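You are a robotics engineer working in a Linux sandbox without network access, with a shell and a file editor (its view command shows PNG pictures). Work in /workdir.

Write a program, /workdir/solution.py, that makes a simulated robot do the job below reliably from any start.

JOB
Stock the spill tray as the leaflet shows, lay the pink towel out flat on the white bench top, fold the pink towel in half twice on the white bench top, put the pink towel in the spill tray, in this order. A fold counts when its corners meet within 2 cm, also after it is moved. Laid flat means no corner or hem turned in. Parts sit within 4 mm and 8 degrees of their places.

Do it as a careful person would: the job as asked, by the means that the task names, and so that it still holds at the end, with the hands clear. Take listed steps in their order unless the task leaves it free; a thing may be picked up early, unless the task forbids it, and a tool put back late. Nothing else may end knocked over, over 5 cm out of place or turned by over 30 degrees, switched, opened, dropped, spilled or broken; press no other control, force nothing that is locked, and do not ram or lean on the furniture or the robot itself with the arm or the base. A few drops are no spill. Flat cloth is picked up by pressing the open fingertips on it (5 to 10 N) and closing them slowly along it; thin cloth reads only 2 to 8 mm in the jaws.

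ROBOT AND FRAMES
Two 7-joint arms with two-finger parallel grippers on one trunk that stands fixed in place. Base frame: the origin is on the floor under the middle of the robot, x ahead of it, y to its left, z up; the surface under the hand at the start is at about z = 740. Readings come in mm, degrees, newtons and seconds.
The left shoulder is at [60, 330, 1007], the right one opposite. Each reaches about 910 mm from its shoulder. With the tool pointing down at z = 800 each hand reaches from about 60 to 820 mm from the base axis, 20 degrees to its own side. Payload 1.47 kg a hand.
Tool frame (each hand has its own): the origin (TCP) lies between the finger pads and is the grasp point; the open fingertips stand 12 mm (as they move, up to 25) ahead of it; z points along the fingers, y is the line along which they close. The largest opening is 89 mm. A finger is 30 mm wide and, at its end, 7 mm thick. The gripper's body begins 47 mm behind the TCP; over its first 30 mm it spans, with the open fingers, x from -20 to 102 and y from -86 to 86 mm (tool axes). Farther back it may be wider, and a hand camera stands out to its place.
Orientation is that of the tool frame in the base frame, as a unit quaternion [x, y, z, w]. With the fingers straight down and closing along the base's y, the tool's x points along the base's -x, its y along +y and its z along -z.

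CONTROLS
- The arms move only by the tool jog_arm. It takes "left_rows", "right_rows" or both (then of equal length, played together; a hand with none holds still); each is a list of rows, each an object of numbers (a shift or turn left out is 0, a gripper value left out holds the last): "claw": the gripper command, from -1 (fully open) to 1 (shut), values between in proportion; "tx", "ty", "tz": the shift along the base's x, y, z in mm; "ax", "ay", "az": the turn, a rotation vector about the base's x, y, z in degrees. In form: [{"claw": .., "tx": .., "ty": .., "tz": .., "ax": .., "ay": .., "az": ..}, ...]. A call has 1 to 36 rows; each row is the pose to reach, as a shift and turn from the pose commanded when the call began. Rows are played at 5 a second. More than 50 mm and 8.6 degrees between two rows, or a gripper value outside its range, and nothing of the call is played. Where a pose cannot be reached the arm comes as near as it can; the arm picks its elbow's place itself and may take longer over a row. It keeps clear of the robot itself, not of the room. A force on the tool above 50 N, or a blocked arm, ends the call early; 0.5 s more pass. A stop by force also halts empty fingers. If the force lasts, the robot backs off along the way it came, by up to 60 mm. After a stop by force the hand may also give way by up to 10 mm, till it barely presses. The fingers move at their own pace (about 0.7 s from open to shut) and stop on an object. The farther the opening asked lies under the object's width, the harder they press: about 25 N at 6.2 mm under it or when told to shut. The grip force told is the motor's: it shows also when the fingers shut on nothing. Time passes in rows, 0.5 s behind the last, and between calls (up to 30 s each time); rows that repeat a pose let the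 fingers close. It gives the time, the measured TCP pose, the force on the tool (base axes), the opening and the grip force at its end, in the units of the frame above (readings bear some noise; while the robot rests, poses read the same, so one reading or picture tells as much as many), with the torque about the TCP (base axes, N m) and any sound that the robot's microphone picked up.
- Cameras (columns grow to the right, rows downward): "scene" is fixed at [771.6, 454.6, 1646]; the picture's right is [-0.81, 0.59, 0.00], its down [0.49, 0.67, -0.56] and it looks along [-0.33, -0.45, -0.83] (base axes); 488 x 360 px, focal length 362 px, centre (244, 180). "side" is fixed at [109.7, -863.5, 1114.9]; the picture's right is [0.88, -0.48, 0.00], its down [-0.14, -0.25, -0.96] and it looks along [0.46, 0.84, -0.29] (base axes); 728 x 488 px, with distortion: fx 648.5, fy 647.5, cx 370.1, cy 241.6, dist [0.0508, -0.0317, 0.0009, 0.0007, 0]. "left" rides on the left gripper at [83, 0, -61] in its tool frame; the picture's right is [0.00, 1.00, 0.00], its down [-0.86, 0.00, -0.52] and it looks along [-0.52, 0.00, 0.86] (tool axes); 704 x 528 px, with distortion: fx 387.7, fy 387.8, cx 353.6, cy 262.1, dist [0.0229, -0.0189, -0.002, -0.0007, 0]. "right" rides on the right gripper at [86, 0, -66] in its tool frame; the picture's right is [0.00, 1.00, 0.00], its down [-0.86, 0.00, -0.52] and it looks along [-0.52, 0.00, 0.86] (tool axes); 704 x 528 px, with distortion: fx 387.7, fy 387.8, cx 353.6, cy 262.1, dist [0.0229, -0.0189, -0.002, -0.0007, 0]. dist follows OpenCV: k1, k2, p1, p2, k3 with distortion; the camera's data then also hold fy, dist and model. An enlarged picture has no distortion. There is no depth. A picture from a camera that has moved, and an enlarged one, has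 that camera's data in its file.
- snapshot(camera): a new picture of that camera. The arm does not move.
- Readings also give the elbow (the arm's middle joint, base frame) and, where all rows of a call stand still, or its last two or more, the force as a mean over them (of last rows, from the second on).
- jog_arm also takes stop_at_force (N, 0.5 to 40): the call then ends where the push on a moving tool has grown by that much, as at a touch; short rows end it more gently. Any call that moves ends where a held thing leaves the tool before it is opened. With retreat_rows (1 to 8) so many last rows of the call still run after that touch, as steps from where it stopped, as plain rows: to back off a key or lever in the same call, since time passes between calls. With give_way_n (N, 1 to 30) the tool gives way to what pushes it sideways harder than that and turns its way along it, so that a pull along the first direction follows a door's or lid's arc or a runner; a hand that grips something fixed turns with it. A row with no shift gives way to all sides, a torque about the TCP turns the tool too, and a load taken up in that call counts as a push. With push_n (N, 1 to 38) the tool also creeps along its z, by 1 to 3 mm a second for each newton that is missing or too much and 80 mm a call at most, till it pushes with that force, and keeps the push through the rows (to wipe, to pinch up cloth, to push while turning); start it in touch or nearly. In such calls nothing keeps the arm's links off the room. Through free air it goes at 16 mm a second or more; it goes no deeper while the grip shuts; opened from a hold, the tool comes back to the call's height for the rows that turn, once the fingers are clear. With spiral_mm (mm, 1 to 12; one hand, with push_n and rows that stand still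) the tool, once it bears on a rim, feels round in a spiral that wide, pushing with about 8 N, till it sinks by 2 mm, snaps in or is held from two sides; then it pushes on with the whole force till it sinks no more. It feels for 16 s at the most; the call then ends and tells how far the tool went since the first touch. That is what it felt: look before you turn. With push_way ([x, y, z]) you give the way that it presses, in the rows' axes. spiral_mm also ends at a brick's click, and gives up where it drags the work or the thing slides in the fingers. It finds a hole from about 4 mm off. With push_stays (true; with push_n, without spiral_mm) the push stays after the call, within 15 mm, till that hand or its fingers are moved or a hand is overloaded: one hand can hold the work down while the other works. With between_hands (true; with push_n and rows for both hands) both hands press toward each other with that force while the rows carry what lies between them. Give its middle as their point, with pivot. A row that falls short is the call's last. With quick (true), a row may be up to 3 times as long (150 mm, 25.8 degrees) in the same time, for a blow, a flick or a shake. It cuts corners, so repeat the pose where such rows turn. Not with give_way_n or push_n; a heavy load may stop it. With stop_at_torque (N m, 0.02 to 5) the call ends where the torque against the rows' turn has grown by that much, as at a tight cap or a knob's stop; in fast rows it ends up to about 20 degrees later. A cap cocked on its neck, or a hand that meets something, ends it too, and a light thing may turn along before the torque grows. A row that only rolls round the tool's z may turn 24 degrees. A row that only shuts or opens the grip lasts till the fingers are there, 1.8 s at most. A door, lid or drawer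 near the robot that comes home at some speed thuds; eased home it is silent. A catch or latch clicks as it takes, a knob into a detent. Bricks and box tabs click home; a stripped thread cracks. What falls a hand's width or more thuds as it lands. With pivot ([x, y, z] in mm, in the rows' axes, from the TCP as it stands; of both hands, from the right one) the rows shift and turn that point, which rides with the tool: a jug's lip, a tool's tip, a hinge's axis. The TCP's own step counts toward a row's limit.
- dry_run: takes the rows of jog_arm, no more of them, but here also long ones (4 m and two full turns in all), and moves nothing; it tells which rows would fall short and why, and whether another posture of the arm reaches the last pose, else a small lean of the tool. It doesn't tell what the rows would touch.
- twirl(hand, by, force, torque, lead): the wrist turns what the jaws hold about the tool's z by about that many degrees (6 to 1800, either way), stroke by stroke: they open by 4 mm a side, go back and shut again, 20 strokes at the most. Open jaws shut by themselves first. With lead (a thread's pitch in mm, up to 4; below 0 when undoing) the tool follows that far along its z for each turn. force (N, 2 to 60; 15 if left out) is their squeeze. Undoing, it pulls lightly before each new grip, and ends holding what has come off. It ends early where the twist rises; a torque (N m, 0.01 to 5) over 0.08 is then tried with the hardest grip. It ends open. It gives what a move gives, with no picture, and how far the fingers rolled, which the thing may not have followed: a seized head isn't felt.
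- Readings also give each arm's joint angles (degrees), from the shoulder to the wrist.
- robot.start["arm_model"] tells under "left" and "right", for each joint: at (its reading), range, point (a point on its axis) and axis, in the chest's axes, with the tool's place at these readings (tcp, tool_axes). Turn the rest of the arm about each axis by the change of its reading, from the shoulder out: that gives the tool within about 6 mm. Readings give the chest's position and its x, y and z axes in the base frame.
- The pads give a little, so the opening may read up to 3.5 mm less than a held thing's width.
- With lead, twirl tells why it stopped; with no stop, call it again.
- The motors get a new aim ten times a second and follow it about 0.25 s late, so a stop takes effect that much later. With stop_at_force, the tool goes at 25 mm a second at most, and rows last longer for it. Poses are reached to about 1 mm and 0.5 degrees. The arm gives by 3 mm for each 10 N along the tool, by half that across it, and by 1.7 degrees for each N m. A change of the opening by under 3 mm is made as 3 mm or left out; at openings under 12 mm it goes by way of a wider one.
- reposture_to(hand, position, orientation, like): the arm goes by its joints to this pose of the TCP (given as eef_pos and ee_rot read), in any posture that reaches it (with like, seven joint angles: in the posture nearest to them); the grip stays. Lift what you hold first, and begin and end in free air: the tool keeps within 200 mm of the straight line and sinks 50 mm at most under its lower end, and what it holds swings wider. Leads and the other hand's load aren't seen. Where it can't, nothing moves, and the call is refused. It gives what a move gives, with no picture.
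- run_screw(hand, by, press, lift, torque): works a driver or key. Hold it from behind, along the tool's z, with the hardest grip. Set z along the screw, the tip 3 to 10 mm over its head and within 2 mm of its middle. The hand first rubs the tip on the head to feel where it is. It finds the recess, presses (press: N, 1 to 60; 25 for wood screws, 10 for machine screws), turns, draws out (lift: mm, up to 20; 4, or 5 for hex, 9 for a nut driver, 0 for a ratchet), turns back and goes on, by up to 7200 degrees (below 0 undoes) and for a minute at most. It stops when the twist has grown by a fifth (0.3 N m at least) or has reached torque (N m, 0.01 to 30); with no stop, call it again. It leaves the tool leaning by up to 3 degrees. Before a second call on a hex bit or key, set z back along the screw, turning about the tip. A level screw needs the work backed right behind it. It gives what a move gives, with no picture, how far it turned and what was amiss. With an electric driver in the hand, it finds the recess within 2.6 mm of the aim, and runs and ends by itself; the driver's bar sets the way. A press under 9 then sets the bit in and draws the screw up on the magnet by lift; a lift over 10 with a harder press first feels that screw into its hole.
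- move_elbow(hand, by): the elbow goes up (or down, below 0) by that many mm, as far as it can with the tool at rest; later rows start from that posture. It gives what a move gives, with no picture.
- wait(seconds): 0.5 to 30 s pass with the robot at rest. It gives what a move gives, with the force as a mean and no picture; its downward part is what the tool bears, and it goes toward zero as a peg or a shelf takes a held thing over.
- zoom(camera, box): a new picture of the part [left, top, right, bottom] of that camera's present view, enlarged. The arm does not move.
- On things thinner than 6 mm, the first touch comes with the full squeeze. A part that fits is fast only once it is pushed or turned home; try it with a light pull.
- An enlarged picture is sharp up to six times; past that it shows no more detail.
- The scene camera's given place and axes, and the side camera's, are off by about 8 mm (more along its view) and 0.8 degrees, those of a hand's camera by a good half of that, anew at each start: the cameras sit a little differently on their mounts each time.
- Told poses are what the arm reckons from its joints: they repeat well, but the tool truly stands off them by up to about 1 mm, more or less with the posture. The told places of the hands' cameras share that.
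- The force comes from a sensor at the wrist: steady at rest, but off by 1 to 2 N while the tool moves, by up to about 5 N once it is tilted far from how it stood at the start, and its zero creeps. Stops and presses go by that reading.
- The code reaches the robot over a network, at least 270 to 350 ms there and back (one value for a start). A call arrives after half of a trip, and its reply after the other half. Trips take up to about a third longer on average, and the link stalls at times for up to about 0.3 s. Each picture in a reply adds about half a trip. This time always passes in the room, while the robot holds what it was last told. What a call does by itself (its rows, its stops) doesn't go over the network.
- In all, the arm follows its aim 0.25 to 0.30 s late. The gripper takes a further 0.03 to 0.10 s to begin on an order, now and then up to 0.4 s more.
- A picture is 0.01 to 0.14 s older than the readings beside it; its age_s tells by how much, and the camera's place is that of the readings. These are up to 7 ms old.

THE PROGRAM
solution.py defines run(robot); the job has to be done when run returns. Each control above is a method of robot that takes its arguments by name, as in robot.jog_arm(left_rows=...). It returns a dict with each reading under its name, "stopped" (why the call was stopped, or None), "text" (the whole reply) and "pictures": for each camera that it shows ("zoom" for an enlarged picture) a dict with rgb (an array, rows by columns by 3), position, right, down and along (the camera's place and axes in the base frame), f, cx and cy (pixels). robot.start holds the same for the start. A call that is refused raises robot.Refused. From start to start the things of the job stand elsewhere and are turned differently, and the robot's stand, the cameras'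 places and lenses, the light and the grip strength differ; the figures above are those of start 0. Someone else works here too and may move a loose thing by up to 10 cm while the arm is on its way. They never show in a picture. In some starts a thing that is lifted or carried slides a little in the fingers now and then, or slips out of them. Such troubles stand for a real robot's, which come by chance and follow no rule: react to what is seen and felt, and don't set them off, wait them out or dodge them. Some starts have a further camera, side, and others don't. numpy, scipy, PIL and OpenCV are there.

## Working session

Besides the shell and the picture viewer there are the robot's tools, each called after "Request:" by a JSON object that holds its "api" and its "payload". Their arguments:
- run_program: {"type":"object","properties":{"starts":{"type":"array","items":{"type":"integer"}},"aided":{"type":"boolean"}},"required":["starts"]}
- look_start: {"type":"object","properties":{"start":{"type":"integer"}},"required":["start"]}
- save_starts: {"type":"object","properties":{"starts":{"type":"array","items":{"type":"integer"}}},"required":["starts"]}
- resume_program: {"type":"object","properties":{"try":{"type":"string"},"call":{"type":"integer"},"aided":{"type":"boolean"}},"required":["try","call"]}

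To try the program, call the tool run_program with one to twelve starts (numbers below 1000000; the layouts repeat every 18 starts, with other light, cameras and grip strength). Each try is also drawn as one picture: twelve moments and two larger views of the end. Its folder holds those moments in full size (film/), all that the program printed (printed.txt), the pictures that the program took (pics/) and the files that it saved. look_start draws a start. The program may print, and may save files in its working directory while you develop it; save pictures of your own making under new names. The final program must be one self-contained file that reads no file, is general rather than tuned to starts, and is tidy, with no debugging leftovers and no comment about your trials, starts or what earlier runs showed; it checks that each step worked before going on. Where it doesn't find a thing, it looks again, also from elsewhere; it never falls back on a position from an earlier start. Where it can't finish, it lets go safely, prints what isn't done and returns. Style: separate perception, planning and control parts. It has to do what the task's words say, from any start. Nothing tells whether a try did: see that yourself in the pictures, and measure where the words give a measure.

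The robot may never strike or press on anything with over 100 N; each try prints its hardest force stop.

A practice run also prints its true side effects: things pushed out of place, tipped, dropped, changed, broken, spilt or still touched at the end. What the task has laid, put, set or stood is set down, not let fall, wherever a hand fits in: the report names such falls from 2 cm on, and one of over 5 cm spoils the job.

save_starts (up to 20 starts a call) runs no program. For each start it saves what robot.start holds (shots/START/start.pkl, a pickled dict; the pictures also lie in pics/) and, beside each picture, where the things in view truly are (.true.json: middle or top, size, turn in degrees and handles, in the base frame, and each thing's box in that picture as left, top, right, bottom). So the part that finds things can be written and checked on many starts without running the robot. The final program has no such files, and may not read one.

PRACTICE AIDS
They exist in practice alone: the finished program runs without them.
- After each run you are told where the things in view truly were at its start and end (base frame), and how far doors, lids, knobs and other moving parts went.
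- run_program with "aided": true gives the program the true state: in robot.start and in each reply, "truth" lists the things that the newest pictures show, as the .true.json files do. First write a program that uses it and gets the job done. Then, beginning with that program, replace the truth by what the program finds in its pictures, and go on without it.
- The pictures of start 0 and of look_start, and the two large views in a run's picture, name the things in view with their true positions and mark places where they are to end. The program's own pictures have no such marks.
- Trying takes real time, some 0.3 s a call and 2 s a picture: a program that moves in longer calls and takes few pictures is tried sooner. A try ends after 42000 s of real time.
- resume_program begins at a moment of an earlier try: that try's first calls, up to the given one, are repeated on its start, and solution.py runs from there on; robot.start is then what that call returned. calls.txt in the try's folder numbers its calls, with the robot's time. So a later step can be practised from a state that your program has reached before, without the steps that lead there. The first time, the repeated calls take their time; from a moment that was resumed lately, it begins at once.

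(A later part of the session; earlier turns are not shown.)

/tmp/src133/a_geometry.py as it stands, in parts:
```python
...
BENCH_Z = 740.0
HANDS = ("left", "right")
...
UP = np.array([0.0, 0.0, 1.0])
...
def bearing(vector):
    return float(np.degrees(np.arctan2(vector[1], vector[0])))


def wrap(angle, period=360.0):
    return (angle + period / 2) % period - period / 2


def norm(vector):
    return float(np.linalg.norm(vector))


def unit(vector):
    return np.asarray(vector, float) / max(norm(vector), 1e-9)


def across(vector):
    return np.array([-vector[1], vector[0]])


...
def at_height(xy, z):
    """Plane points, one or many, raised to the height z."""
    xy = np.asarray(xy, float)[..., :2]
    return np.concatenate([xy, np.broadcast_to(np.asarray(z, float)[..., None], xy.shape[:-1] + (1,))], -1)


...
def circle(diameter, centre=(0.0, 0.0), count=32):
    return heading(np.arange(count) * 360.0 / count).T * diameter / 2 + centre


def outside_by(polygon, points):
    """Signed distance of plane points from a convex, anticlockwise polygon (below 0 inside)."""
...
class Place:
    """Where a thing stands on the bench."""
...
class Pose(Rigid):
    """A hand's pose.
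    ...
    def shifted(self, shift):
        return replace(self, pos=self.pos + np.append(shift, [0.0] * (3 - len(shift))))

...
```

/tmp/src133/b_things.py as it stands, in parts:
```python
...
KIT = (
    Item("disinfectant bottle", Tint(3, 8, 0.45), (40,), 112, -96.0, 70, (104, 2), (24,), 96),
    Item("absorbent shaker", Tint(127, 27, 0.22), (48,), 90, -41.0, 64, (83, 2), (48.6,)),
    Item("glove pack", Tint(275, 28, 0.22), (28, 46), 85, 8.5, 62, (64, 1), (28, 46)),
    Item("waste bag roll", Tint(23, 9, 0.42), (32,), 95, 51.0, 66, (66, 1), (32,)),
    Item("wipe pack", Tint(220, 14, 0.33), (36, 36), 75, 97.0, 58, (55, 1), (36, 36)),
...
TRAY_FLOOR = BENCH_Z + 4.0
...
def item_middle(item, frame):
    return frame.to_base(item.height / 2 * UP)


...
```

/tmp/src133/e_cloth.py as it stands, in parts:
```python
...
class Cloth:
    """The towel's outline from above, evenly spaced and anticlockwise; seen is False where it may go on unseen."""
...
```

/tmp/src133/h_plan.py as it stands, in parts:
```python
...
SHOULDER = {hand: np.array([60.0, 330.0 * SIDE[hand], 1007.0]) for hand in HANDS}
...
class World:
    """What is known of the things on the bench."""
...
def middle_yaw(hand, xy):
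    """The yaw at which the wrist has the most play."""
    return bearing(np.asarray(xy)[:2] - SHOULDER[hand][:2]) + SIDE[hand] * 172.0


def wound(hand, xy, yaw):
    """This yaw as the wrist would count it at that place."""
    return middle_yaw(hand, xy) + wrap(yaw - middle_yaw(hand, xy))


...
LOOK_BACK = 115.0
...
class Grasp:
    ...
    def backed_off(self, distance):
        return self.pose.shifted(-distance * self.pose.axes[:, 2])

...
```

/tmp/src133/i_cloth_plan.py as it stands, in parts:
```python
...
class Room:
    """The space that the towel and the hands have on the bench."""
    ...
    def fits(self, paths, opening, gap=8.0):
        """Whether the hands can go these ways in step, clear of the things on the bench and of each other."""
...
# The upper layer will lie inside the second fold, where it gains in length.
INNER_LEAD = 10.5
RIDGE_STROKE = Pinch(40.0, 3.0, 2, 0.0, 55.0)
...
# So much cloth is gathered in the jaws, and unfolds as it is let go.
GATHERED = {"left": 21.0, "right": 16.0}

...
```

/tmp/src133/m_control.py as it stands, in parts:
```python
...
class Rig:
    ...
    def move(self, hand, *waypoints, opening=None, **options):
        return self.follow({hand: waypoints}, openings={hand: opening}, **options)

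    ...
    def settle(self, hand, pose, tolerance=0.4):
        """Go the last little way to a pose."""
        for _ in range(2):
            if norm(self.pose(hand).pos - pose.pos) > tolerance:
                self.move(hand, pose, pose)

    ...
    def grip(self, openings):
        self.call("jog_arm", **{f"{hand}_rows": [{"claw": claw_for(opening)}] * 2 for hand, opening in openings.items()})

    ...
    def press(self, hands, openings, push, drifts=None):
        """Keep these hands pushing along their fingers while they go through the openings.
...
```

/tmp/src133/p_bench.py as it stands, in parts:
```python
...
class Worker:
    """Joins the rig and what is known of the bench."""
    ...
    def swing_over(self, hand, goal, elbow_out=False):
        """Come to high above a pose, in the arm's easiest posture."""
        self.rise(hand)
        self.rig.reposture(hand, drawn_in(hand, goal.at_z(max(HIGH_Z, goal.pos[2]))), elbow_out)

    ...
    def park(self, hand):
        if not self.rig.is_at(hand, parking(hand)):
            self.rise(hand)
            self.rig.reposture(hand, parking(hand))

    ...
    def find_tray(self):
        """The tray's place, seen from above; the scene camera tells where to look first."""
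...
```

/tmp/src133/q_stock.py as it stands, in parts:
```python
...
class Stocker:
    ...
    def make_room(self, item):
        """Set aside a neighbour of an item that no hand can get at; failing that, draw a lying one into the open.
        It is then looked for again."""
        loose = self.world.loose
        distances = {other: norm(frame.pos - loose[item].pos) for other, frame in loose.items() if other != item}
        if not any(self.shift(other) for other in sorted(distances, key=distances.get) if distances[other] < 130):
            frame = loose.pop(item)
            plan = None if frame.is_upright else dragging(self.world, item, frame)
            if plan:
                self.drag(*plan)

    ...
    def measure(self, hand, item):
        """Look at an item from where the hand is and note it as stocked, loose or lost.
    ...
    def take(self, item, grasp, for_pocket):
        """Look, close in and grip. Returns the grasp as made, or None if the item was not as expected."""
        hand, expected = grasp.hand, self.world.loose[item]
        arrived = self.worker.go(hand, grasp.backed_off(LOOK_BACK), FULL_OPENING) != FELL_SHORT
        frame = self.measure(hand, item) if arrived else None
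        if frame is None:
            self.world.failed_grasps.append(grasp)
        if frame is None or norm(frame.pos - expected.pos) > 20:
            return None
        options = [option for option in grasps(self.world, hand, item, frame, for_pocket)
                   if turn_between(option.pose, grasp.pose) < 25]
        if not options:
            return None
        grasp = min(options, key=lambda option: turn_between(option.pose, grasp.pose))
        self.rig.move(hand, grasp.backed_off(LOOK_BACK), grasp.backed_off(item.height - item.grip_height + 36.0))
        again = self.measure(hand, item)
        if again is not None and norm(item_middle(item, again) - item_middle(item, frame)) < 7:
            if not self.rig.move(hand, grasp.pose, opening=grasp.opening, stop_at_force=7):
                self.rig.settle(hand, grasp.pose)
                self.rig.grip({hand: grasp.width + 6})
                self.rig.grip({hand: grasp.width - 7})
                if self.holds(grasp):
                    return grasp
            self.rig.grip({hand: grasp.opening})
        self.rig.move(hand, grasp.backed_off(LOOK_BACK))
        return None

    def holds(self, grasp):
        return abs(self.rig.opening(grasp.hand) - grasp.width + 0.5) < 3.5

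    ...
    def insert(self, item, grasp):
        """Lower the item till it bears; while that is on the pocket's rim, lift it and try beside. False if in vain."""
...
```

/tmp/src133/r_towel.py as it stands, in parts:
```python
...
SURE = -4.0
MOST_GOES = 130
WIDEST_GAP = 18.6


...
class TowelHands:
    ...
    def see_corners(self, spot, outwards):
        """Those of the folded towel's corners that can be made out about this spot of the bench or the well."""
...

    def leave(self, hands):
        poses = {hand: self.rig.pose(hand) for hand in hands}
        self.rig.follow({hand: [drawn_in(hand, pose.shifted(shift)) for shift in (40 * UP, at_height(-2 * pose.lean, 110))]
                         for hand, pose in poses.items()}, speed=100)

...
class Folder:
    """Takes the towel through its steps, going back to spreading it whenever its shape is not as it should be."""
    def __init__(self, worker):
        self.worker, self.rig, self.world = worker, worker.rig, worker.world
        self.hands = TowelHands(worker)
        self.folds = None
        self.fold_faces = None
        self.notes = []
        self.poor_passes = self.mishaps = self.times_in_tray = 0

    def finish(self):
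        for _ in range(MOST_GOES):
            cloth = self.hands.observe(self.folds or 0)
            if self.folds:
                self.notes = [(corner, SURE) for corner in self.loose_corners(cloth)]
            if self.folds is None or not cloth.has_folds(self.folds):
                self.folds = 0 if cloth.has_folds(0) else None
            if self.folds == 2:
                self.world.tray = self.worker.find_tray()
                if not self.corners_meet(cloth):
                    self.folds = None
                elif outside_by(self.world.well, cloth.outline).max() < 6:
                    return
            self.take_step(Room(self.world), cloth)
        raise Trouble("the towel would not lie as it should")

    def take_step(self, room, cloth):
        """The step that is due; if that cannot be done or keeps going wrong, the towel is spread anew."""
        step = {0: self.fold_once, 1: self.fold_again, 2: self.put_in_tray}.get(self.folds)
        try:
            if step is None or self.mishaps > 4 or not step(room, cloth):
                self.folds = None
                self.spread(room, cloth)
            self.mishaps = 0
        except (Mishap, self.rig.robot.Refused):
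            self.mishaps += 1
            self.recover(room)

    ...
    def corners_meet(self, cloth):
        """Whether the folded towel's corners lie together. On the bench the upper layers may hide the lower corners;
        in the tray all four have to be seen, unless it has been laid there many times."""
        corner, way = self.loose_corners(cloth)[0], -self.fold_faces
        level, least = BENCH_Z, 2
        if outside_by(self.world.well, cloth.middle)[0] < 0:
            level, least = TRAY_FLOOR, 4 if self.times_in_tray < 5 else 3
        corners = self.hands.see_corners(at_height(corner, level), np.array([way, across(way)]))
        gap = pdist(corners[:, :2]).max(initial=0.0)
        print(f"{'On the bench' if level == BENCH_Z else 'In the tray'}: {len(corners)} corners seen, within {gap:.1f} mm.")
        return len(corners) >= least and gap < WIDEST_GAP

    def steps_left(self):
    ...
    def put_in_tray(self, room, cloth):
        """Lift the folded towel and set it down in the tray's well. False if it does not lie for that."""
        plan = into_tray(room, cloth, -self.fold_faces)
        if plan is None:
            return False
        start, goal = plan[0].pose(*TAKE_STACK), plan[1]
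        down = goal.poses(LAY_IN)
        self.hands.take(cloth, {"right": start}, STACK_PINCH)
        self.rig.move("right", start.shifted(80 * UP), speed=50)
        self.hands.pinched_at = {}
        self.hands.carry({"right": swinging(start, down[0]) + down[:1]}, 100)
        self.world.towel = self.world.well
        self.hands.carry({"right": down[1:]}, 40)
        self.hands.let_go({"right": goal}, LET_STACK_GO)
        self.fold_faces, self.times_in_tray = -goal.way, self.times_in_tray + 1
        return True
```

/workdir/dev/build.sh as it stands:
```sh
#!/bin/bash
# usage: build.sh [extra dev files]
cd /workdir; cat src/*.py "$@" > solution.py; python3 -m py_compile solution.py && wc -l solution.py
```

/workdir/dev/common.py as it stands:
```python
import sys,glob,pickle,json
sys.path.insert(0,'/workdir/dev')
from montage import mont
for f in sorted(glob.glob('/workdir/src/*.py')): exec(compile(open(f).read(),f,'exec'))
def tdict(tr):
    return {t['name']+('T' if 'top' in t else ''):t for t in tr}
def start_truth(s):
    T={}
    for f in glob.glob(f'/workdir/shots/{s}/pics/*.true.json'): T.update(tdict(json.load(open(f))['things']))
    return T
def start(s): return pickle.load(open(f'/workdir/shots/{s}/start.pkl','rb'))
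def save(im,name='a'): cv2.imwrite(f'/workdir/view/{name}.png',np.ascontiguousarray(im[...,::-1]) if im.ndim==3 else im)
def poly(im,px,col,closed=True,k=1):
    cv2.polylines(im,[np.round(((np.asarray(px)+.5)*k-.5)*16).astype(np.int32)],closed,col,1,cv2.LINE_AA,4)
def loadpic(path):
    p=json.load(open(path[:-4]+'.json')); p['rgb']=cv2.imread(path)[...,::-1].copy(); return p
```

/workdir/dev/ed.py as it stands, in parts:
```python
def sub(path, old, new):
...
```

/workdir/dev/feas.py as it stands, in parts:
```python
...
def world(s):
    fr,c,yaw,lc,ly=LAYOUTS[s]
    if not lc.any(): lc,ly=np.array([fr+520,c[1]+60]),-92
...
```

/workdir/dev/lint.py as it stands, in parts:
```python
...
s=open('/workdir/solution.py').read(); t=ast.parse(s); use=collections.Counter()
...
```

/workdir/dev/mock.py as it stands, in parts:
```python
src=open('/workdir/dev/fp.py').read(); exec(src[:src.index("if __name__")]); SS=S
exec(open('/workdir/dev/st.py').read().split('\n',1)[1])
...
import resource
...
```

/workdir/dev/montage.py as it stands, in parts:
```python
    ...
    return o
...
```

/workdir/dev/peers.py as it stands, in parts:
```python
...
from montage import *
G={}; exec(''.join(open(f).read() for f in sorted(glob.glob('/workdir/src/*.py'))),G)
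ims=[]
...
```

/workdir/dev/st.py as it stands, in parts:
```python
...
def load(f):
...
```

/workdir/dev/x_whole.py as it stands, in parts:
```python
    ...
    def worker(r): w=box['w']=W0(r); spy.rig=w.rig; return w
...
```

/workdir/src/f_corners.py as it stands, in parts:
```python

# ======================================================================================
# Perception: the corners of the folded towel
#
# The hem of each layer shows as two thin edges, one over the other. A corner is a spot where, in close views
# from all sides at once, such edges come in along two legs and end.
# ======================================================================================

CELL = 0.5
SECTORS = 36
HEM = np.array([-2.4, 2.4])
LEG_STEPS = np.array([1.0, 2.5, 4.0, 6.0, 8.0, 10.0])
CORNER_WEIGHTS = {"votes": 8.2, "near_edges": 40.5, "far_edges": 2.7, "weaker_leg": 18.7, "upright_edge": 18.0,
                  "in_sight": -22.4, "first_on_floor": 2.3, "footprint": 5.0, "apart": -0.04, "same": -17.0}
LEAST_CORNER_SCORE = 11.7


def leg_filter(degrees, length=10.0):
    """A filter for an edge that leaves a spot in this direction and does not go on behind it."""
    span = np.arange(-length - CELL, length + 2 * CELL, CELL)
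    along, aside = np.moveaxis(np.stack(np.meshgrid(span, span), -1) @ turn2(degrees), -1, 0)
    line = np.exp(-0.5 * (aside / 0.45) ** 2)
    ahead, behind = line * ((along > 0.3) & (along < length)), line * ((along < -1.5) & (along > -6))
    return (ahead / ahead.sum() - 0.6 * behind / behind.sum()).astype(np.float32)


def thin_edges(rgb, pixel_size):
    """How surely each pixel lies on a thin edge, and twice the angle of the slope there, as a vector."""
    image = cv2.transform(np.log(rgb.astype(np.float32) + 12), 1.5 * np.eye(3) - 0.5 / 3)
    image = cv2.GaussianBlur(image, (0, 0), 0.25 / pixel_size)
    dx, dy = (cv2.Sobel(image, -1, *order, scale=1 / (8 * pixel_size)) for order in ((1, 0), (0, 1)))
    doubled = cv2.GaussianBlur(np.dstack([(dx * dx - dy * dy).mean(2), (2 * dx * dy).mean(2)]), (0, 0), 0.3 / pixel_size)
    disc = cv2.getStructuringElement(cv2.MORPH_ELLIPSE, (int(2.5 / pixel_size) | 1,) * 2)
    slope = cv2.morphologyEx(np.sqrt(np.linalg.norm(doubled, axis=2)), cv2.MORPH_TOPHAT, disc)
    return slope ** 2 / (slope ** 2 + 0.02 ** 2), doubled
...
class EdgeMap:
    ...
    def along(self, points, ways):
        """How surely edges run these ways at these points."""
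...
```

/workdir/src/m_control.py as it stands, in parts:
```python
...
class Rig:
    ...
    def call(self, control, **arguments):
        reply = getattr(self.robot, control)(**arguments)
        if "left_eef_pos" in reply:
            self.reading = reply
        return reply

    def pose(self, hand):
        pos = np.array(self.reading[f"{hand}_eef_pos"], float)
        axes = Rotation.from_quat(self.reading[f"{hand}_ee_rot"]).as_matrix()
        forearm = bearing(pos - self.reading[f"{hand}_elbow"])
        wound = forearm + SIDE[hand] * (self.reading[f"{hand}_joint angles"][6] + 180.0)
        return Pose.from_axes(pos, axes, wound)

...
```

```bash
cd /workdir && export OMP_NUM_THREADS=1 OPENBLAS_NUM_THREADS=1; cat > /tmp/e1.py <<'E'
import sys; sys.path.insert(0,'/workdir/dev')
from ed import sub
P='/workdir/src/'
sub(P+'f_corners.py','LEAST_CORNER_SCORE = 11.7','LEAST_CORNER_SCORE = 14.3')
sub(P+'i_cloth_plan.py','INNER_LEAD = 10.5','INNER_LEAD = 8.5')
sub(P+'i_cloth_plan.py','{"left": 21.0, "right": 16.0}','{"left": 27.5, "right": 22.5}')
open(P+'i_cloth_plan.py','a').write('''

# ======================================================================================
# Planning: evening the corners
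# ======================================================================================

WIDEST_GAP = 18.6
# Stroked with the fingertips, the layers follow by these shares of the stroke, from the lowest one up.
STROKE_SHARES = np.array([[0.0], [0.24], [0.42], [0.62]])
STROKES = np.vstack([circle(length, count=18) for length in (8.0, 13.0, 18.0)])
STROKE_INSET, STROKE_PUSH, STROKE_Z = 35.0, 7.0, TRAY_FLOOR + 34.0


def widest_gap(corners):
    return pdist(corners[:, :2]).max(initial=0.0)


def evening(room, corners, way):
    """The right hand's pose on the towel in the well, whose open end faces that way, and the stroke that best brings
    its four corners together; or None."""
    corners = corners[np.argsort(corners @ at_height(0.2 * way, 1.0)), :2]
    stroke = min(STROKES, key=lambda s: np.linalg.norm(pdist(corners + STROKE_SHARES * s), 8) + 0.1 * norm(s))
    xy = corners[-1] - STROKE_INSET * unit(way + across(way))
    inside = -outside_by(room.world.well, np.array([xy, xy + stroke])).max()
    if widest_gap(corners + STROKE_SHARES * stroke) > WIDEST_GAP + 1.4 or inside < 22:
        return None
    yaws = [wound("right", xy, bearing(way) + turn) for turn in (-45, 135)]
    for yaw in sorted(yaws, key=lambda yaw: abs(yaw - middle_yaw("right", xy))):
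        pose = Pose(at_height(xy, STROKE_Z), yaw)
        if room.fits({"right": [pose.shifted(65 * UP), pose, pose.shifted(stroke)]}, 0.0, gap=3.0):
            return pose, stroke
    return None
''')
f=P+'r_towel.py'
sub(f,'MOST_GOES = 130\nWIDEST_GAP = 18.6\n','MOST_GOES = 130\nMOST_STROKES = 3\n')
sub(f,'''    def leave(self, hands):
''','''    def stroke(self, pose, shift):
        """Press the right hand's shut fingertips on the towel, and draw its upper layers along."""
        self.worker.park("left")
        self.worker.swing_over("right", pose)
        if not self.rig.move("right", pose.shifted(63 * UP), pose.shifted(23 * UP), opening=0.0, speed=150):
            self.rig.press(["right"], [0.0] * 14, STROKE_PUSH)
            self.rig.move("right", self.rig.pose("right").shifted(shift), speed=9, push_n=STROKE_PUSH)
        self.rig.move("right", self.rig.pose("right").shifted(60 * UP), speed=60)

    def leave(self, hands):
''')
sub(f,'''        self.notes = []
        self.poor_passes = self.mishaps = self.times_in_tray = 0
''','''        self.corners = None
        self.notes = []
        self.poor_passes = self.mishaps = self.times_in_tray = self.strokes = 0
''')
sub(f,'''            if self.folds == 2:
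                self.world.tray = self.worker.find_tray()
                if not self.corners_meet(cloth):
                    self.folds = None
                elif outside_by(self.world.well, cloth.outline).max() < 6:
                    return
            self.take_step(Room(self.world), cloth)
''','''            step = {0: self.fold_once, 1: self.fold_again, 2: self.put_in_tray}.get(self.folds)
            if self.folds == 2:
                self.world.tray = self.worker.find_tray()
                if not self.corners_meet(cloth):
                    step = self.even_out
                elif outside_by(self.world.well, cloth.outline).max() < 6:
                    return
            self.take_step(step, Room(self.world), cloth)
''')
sub(f,'''    def take_step(self, room, cloth):
        """The step that is due; if that cannot be done or keeps going wrong, the towel is spread anew."""
        step = {0: self.fold_once, 1: self.fold_again, 2: self.put_in_tray}.get(self.folds)
''','''    def take_step(self, step, room, cloth):
        """If there is no step to take, or it cannot be done or keeps going wrong, the towel is spread anew."""
''')
sub(f,'''        if outside_by(self.world.well, cloth.middle)[0] < 0:
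            level, least = TRAY_FLOOR, 4 if self.times_in_tray < 5 else 3
        corners = self.hands.see_corners(at_height(corner, level), np.array([way, across(way)]))
        gap = pdist(corners[:, :2]).max(initial=0.0)
        print(f"{'On the bench' if level == BENCH_Z else 'In the tray'}: {len(corners)} corners seen, within {gap:.1f} mm.")
        return len(corners) >= least and gap < WIDEST_GAP
''','''        if self.is_in_tray(cloth):
            level, least = TRAY_FLOOR, 4 if self.times_in_tray < 8 else 3
        self.corners = self.hands.see_corners(at_height(corner, level), np.array([way, across(way)]))
        count, gap = len(self.corners), widest_gap(self.corners)
        print(f"{'On the bench' if level == BENCH_Z else 'In the tray'}: {count} corners seen, within {gap:.1f} mm.")
        return count >= least and gap < WIDEST_GAP

    def is_in_tray(self, cloth):
        return outside_by(self.world.well, cloth.middle)[0] < 0
''')
sub(f,'''        self.fold_faces, self.times_in_tray = -goal.way, self.times_in_tray + 1
        return True
''','''        self.fold_faces, self.times_in_tray, self.strokes = -goal.way, self.times_in_tray + 1, 0
        return True

    def even_out(self, room, cloth):
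        """Stroke the corners together where they have shifted on the way into the tray. False if that will not do."""
        may_help = self.is_in_tray(cloth) and len(self.corners) == 4 and self.strokes < MOST_STROKES
        plan = evening(room, self.corners, -self.fold_faces) if may_help else None
        if plan is None:
            return False
        self.strokes += 1
        self.hands.stroke(*plan)
        return True
''')
f=P+'q_stock.py'
sub(f,'''        again = self.measure(hand, item)
        if again is not None and norm(item_middle(item, again) - item_middle(item, frame)) < 7:
            if not self.rig.move(hand, grasp.pose, opening=grasp.opening, stop_at_force=7):
                self.rig.settle(hand, grasp.pose)
                self.rig.grip({hand: grasp.width + 6})
                self.rig.grip({hand: grasp.width - 7})
                if self.holds(grasp):
                    return grasp
            self.rig.grip({hand: grasp.opening})
        self.rig.move(hand, grasp.backed_off(LOOK_BACK))
        return None
''','''        self.measure(hand, item)
        again = self.world.loose.get(item)
        if again is None or norm(item_middle(item, again) - item_middle(item, frame)) > 7:
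            self.world.failed_grasps.append(grasp)
        elif self.close_on(grasp):
            return grasp
        self.rig.move(hand, grasp.backed_off(LOOK_BACK))
        return None

    def close_on(self, grasp):
        """Feel the last way to a grasp and grip. False, with the fingers open again, if they do not hold the item."""
        hand = grasp.hand
        if not self.rig.move(hand, grasp.pose, opening=grasp.opening, stop_at_force=7):
            self.rig.settle(hand, grasp.pose)
            self.rig.grip({hand: grasp.width + 6})
            self.rig.grip({hand: grasp.width - 7})
            if self.holds(grasp):
                return True
        self.rig.grip({hand: grasp.opening})
        return False
''')
sub(f,'''        loose = self.world.loose
        distances =''','''        loose = self.world.loose
        self.world.failed_grasps.clear()
        distances =''')
sub(f,'''        It is then looked for again."""''','''        It is then looked for again, and every grasp gets a new chance."""''')
E
python3 /tmp/e1.py && dev/build.sh && python3 dev/mock.py && python3 dev/lint.py; grep -n "def circle" -A4 src/a_geometry.py; awk 'length>124{print FILENAME": "FNR}' src/*.py
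```

```text
82:def circle(diameter, centre=(0.0, 0.0), count=32):
83-    return heading(np.arange(count) * 360.0 / count).T * diameter / 2 + centre
84-
85-
86-def outside_by(polygon, points):Traceback (most recent call last):
  File "/tmp/e1.py", line 4, in <module>
    sub(P+'f_corners.py','LEAST_CORNER_SCORE = 11.7','LEAST_CORNER_SCORE = 14.3')
    ~~~^^^^^^^^^^^^^^^^^^^^^^^^^^^^^^^^^^^^^^^^^^^^^^^^^^^^^^^^^^^^^^^^^^^^^^^^^^
  File "/workdir/dev/ed.py", line 2, in sub
    path='/workdir/'+path; s=open(path).read(); assert s.count(old)==1,(path,old[:60],s.count(old)); open(path,'w').write(s.replace(old,new))
                             ~~~~^^^^^^
FileNotFoundError: [Errno 2] No such file or directory: '/workdir//workdir/src/f_corners.py'
```

```bash
cd /workdir && export OMP_NUM_THREADS=1 OPENBLAS_NUM_THREADS=1; sed -i "s#P='/workdir/src/'#P='src/'#; s/circle(length, count=18)/circle(2 * length, count=18)/" /tmp/e1.py; python3 /tmp/e1.py && dev/build.sh && python3 dev/mock.py && python3 dev/lint.py; awk 'length>124{print FILENAME": "FNR}' src/*.py
cat > dev/mock2.py <<'E'
exec(open('/workdir/dev/common.py').read())
for f in sorted(glob.glob('/tmp/un_133_*.pkl')):
    out=[]
    for d in pickle.load(open(f,'rb')):
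        if not d['tray']: continue
        w=World(Place(*d['place']),Place(np.array([850.,-150]),-90),378); w.stocked=list(KIT); way=d['out'][0]
        fake=at_height(d['spot'][:2]+np.array([[-8,5],[2,0],[0,2],[-20,3]])@d['out'],np.array([747,752,760,770.]))
        p=evening(Room(w),fake,way); out.append('-' if p is None else str((p[1]@d['out'].T).round().astype(int)))
    print(f,*out)
E
python3 dev/mock2.py
```

```text
3041 solution.py
In the tray: 4 corners seen, within 17.0 mm.
129_73_04_tray True 18.0
In the tray: 3 corners seen, within 23.0 mm.
129_73_09_tray False 24.0
On the bench: 4 corners seen, within 30.9 mm.
129_76_03_bench False 30.0
On the bench: 4 corners seen, within 30.1 mm.
129_76_06_bench False 31.0
On the bench: 4 corners seen, within 25.5 mm.
129_76_09_bench False 26.0
662 MB
unused ['_', '__init__']
undefined {'trouble'}
twice []
[14]
/tmp/un_133_108.pkl [18  2] [18  1] [18  2] [18  1]
/tmp/un_133_109.pkl [18  2] [18  2] [18  2] [18  2] [18  0]
/tmp/un_133_110.pkl [18  2]
/tmp/un_133_111.pkl [18 -1] [18  3] [17  4] [18 -1]
/tmp/un_133_112.pkl [18  1] [18  1] [18  0] [18  1] [18  0] [18  1]
/tmp/un_133_113.pkl [18  2] [18  2]
/tmp/un_133_114.pkl [18  4] [18  4]
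/tmp/un_133_115.pkl [18  2]
/tmp/un_133_116.pkl
/tmp/un_133_117.pkl [18  2] [18  1] [18  1] [18 -1] [18  1] [18  2]
/tmp/un_133_118.pkl [18 -1] [18  0] [18 -1] [18  4] [18 -1] [18 -1] [18 -1] [18 -1] [18 -1]
/tmp/un_133_119.pkl [18  3] [18  3] [18  3] - - [18  3]
```

```bash
cd /workdir && export OMP_NUM_THREADS=1 OPENBLAS_NUM_THREADS=1; cat > /tmp/e2.py <<'E'
import sys; sys.path.insert(0,'/workdir/dev')
from ed import sub
sub('src/i_cloth_plan.py','''    yaws = [wound("right", xy, bearing(way) + turn) for turn in (-45, 135)]
    for yaw in sorted(yaws, key=lambda yaw: abs(yaw - middle_yaw("right", xy))):
        pose = Pose(at_height(xy, STROKE_Z), yaw)
''','''    easy = middle_yaw("right", xy)
    for turn in (-45, -90, 0, 45):
        pose = Pose(at_height(xy, STROKE_Z), easy + wrap(bearing(way) + turn - easy, 180))
''')
E
python3 /tmp/e2.py; python3 dev/mock2.py | tail -3; sed -n 1,150p src/e_cloth.py
```

```text
/tmp/un_133_117.pkl [18  2] [18  1] [18  1] [18 -1] [18  1] [18  2]
/tmp/un_133_118.pkl [18 -1] [18  0] [18 -1] [18  4] [18 -1] [18 -1] [18 -1] [18 -1] [18 -1]
/tmp/un_133_119.pkl [18  3] [18  3] [18  3] [18  2] [18  2] [18  3]


# ======================================================================================
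# Perception: the towel
# ======================================================================================

OUTLINE_STEP = 2.0
# Size and allowed misfit of the towel when flat, folded once and folded twice.
TOWEL_SHAPES = (((TOWEL_LONG, TOWEL_SHORT), (16.0, 16.0, 20.0)),
                ((TOWEL_LONG, TOWEL_SHORT / 2), (20.0, 18.0, 26.0)),
                ((TOWEL_LONG / 2 - 6, TOWEL_SHORT / 2), (36.0, 22.0, 30.0)))


@dataclass(frozen=True)
class Tip:
    """A spot where the towel's outline juts out. doubt is the log of the odds against its being a bare corner."""
    xy: np.ndarray
    inward: np.ndarray
    doubt: float


@dataclass(frozen=True)
class Cloth:
    """The towel's outline from above, evenly spaced and anticlockwise; seen is False where it may go on unseen."""
    outline: np.ndarray
    seen: np.ndarray
    view: View

    @property
    def is_whole(self):
        return self.seen.mean() > 0.985

    @property
    def middle(self):
        return middle_of(self.outline)

    @property
    def cover(self):
        return area_of(self.outline) / (TOWEL_LONG * TOWEL_SHORT)

    @property
    def is_doubled(self):
        """Whether it lies roughly as if folded, so that what looks like one corner is two or four."""
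        return any(np.all(np.less(self.misfit(size), (50, 26, 60))) for size, _ in TOWEL_SHAPES[1:])

    def tips(self):
        before, after = (np.degrees(np.arctan2(*(np.roll(self.outline, steps, 0) - self.outline).T[::-1]))
                         for steps in (14, -14))
        angles = (before - after) % 360
        peaks = (angles < 140) & (angles == ndimage.minimum_filter1d(angles, 25, mode="wrap")) & self.seen
        return [Tip(self.outline[k], heading(after[k] + angles[k] / 2), self.doubt_at(k)) for k in np.flatnonzero(peaks)]

    def doubt_at(self, index):
        """A corner is square and sharp, and the cloth about it is smooth; a fold's end is blunt, round or creased."""
        legs = [np.take(self.outline, index + side * np.arange(3, 14), 0, mode="wrap") - self.outline[index]
                for side in (-1, 1)]
        (first, first_foot), (second, second_foot) = (np.polyfit(np.arange(len(leg)), leg, 1) for leg in legs)
        angle = (bearing(first) - bearing(second)) % 360
        if not 65 < angle < 150:
            return -0.3 if angle < 90 else 8.0
        meeting = first_foot + first * np.linalg.solve(np.array([first, -second]).T, second_foot - first_foot)[0]
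        cut_off = np.linalg.norm(self.outline - self.outline[index] - meeting, axis=1).min()
        roundness = cut_off * np.tan(np.radians(angle / 2))
        return float(1.0 + 0.084 * max(angle - 90, 0) + 1.05 * min(roundness, 12)
                     + 1.4 * np.log(creasing(self.view, self.outline[index])))

    def corners(self):
        """Its four outermost points, anticlockwise, the first two being the ends of a long side."""
        box = cv2.boxPoints(cv2.minAreaRect(self.outline.astype(np.float32)))
        along = unit(max(box[1] - box[0], box[2] - box[1], key=norm))
        return self.outline[np.argmax(self.outline @ (rectangle((2, 2)) @ [along, across(along)]).T, 0)]

    def misfit(self, size):
        """By how much it differs from a rectangle of this size: in its sides, its straightness and its diagonals."""
        corners = self.corners()
        sides = np.linalg.norm(np.roll(corners, -1, 0) - corners, axis=1)
        return (np.abs(sides - np.tile(size, 2)).max(), np.abs(outside_by(corners, self.outline)).max(),
                abs(norm(corners[0] - corners[2]) - norm(corners[1] - corners[3])))

    def has_folds(self, count):
        """Whether it has the shape of the towel lying flat, or folded in half so many times."""
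        size, slack = TOWEL_SHAPES[count]
        if count == 0 and (self.cover < 0.96 or sum(tip.doubt < 3.2 for tip in self.tips()) < 4):
            return False
        return bool(np.all(np.less(self.misfit(size), slack)))

    def side_facing(self, way):
        """The corners, beginning with the ends of the side that faces that way."""
        turns = [np.roll(self.corners(), -k, 0) for k in range(4)]
        return max(turns, key=lambda corners: unit(corners[0] + corners[1] - corners[2] - corners[3]) @ way)

    def straight_side(self, way, spare=45.0):
        """The ends of the side that faces that way, on the line of its middle part: raised corners seem to jut out."""
        first, last = self.side_facing(way)[:2]
        axes, length = np.array([unit(last - first), across(unit(last - first))]), norm(last - first)
        along, inward = axes @ (self.outline - first).T
        middle = (along > spare) & (along < length - spare) & (inward < 40)
        line = np.polyfit(along[middle], inward[middle], 1)
        return [first + np.array([end, np.polyval(line, end)]) @ axes for end in (0.0, length)]

    def edge_near(self, xy, outward):
        """The point of the outline that lies on the line through xy in that direction."""
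        offsets = self.outline - xy
        near = (np.abs(offsets @ across(outward)) < 12) & (np.abs(offsets @ outward) < 45)
        return xy + outward * (np.median(offsets[near] @ outward) if near.any() else 0.0)

    def shift_from(self, earlier, around, most=14):
        """How far the outline around a spot lies from an earlier one; None if it is not the same there."""
        points = self.outline[self.seen & (np.linalg.norm(self.outline - around, axis=1) < 110)]
        if len(points) < 25:
            return None
        shifts = LevelMap((-most - 2,) * 2, (most + 3,) * 2, 1.0).points.reshape(-1, 2)
        misses = np.minimum(cKDTree(earlier.outline).query(points[None] - shifts[:, None])[0], 10).mean(1)
        best = np.argmin(misses + 0.02 * np.linalg.norm(shifts, axis=1))
        return shifts[best] if misses[best] < 5.5 and norm(shifts[best]) < most else None


def towel_mask(view):
    mask = cv2.morphologyEx(tint_mask(view, PINK).astype(np.uint8), cv2.MORPH_OPEN, np.ones((2, 2)))
    return cv2.morphologyEx(mask, cv2.MORPH_CLOSE, np.ones((3, 3)))


def creasing(view, xy, radius=22.0):
    """How steeply the towel's shade changes about this spot."""
    if not hasattr(view, "creases"):
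        shade = np.log(cv2.GaussianBlur(view.rgb.sum(2, dtype=np.float32), (0, 0), 1.0) + 10)
        rows, columns = np.nonzero(cv2.erode(towel_mask(view), np.ones((7, 7))))
        view.creases = np.stack([columns, rows], 1), np.hypot(*np.gradient(shade))[rows, columns]
    pixels, slopes = view.creases
    point = at_height(xy, BENCH_Z + TOWEL_LAYER)
    near = np.linalg.norm(pixels - view.project(point), axis=1) < radius / view.pixel_size(point)
    return max(np.percentile(slopes[near], 95), 0.004) if near.sum() > 10 else 0.06


def spot_cloth(view, thickness=TOWEL_LAYER, level=BENCH_Z):
    """The towel in a picture, or None. Its outline is the foot of its near edges and the top of its far ones."""
    contours = cv2.findContours(towel_mask(view), cv2.RETR_EXTERNAL, cv2.CHAIN_APPROX_NONE)[0]
    if not contours:
        return None
    pixels = max(contours, key=cv2.contourArea)[:, 0].astype(float)
    feet, tops = (view.on_level(pixels, level + z)[:, :2] for z in (TOWEL_LAYER / 2, thickness - TOWEL_LAYER / 2))
    if not 50 ** 2 < area_of(feet) < 1000 ** 2:
        return None
    onward = ndimage.gaussian_filter1d(feet, 4, axis=0, order=1, mode="wrap")
    points = np.where(((across(onward.T).T * (feet - view.position[:2])).sum(1) < 0)[:, None], tops, feet)
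    points = ndimage.gaussian_filter1d(points, 1, axis=0, mode="wrap")
    lengths = np.cumsum(np.linalg.norm(points - np.roll(points, 1, 0), axis=1))
    x, y, seen = (np.interp(np.arange(0, lengths[-1], OUTLINE_STEP), lengths, values, period=lengths[-1])
                  for values in (*points.T, clear_pixels(view, pixels, 2)))
    return Cloth(np.stack([x, y], 1), seen > 0.99, view)
```

```bash
cd /workdir && export OMP_NUM_THREADS=1 OPENBLAS_NUM_THREADS=1; dev/build.sh && python3 dev/lint.py; rm -rf /tmp/src134; cp -r src /tmp/src134; cat > dev/mock3.py <<'E'
exec(open('/workdir/dev/common.py').read())
from unittest.mock import MagicMock
class R:
    class Refused(Exception): pass
    def __init__(s): s.start=dict(start(0)); s.r=dict(s.start)
    def jog_arm(s,**k):
        for h in HANDS:
            if h+'_rows' in k:
                row=k[h+'_rows'][-1]; s.r=dict(s.r); s.r[h+'_eef_pos']=np.array(s.r[h+'_eef_pos'])+[row.get(a,0) for a in('tx','ty','tz')]
                s.r[h+'_ee_rot']=(Rotation.from_rotvec([row.get(a,0) for a in('ax','ay','az')],degrees=True)*Rotation.from_quat(s.r[h+'_ee_rot'])).as_quat()
                print(h,len(k[h+'_rows']),{a:round(b,1) for a,b in row.items()},{a:b for a,b in k.items() if 'rows' not in a},s.r[h+'_eef_pos'].round())
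        return dict(s.r,stopped=None)
    def reposture_to(s,hand,position,orientation,like):
        s.r=dict(s.r); s.r[hand+'_eef_pos']=position; s.r[hand+'_ee_rot']=orientation; s.r[hand+'_joint angles']=like; s.r[hand+'_elbow']=SHOULDER[hand]; print('rep',hand,np.round(position)); return s.r
d=[d for d in pickle.load(open('/tmp/un_133_108.pkl','rb')) if d['tray']][0]
w=Worker(R()); w.world.tray=Place(*d['place']); w.world.leaflet=Place(np.array([850.,-150]),-90); w.world.front_x=378; w.world.stocked=list(KIT)
F=Folder(w); F.folds=2; F.fold_faces=-d['out'][0]; F.corners=at_height(d['spot'][:2]+np.array([[-8,5],[2,0],[0,2],[-20,3]])@d['out'],np.array([747,752,760,770.]))
print(F.even_out(Room(w.world),Cloth(d['outline'],None,None)))
E
python3 dev/mock3.py; df -h /workdir | tail -1
```

```text
3041 solution.py
unused ['_', '__init__']
undefined {'trouble'}
twice []
[14]
left 3 {'tx': 0.0, 'ty': 0.0, 'tz': 73.3, 'ax': 0.0, 'ay': 0.0, 'az': 0.0} {} [ 447.  120. 1100.]
rep left [ 340.  480. 1100.]
right 4 {'tx': 0.0, 'ty': 0.0, 'tz': 107.8, 'ax': 0.0, 'ay': 0.0, 'az': 0.0} {} [ 566. -252. 1100.]
rep right [ 414. -279. 1100.]
right 11 {'tx': 0.0, 'ty': 0.0, 'tz': -299.0, 'ax': 0.0, 'ay': 0.0, 'az': 0.0, 'claw': 1.0} {} [ 414. -279.  801.]
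right 14 {'claw': 1.0, 'tx': 0.0, 'ty': 0.0} {'push_n': 7.0} [ 414. -279.  801.]
right 11 {'tx': -3.1, 'ty': 17.7, 'tz': 0.0, 'ax': 0.0, 'ay': 0.0, 'az': 0.0} {'push_n': 7.0} [ 411. -261.  801.]
right 5 {'tx': 0.0, 'ty': 0.0, 'tz': 60.0, 'ax': 0.0, 'ay': 0.0, 'az': 0.0} {} [ 411. -261.  861.]
True
/dev/vda        252G   21G   61G  26% /
```

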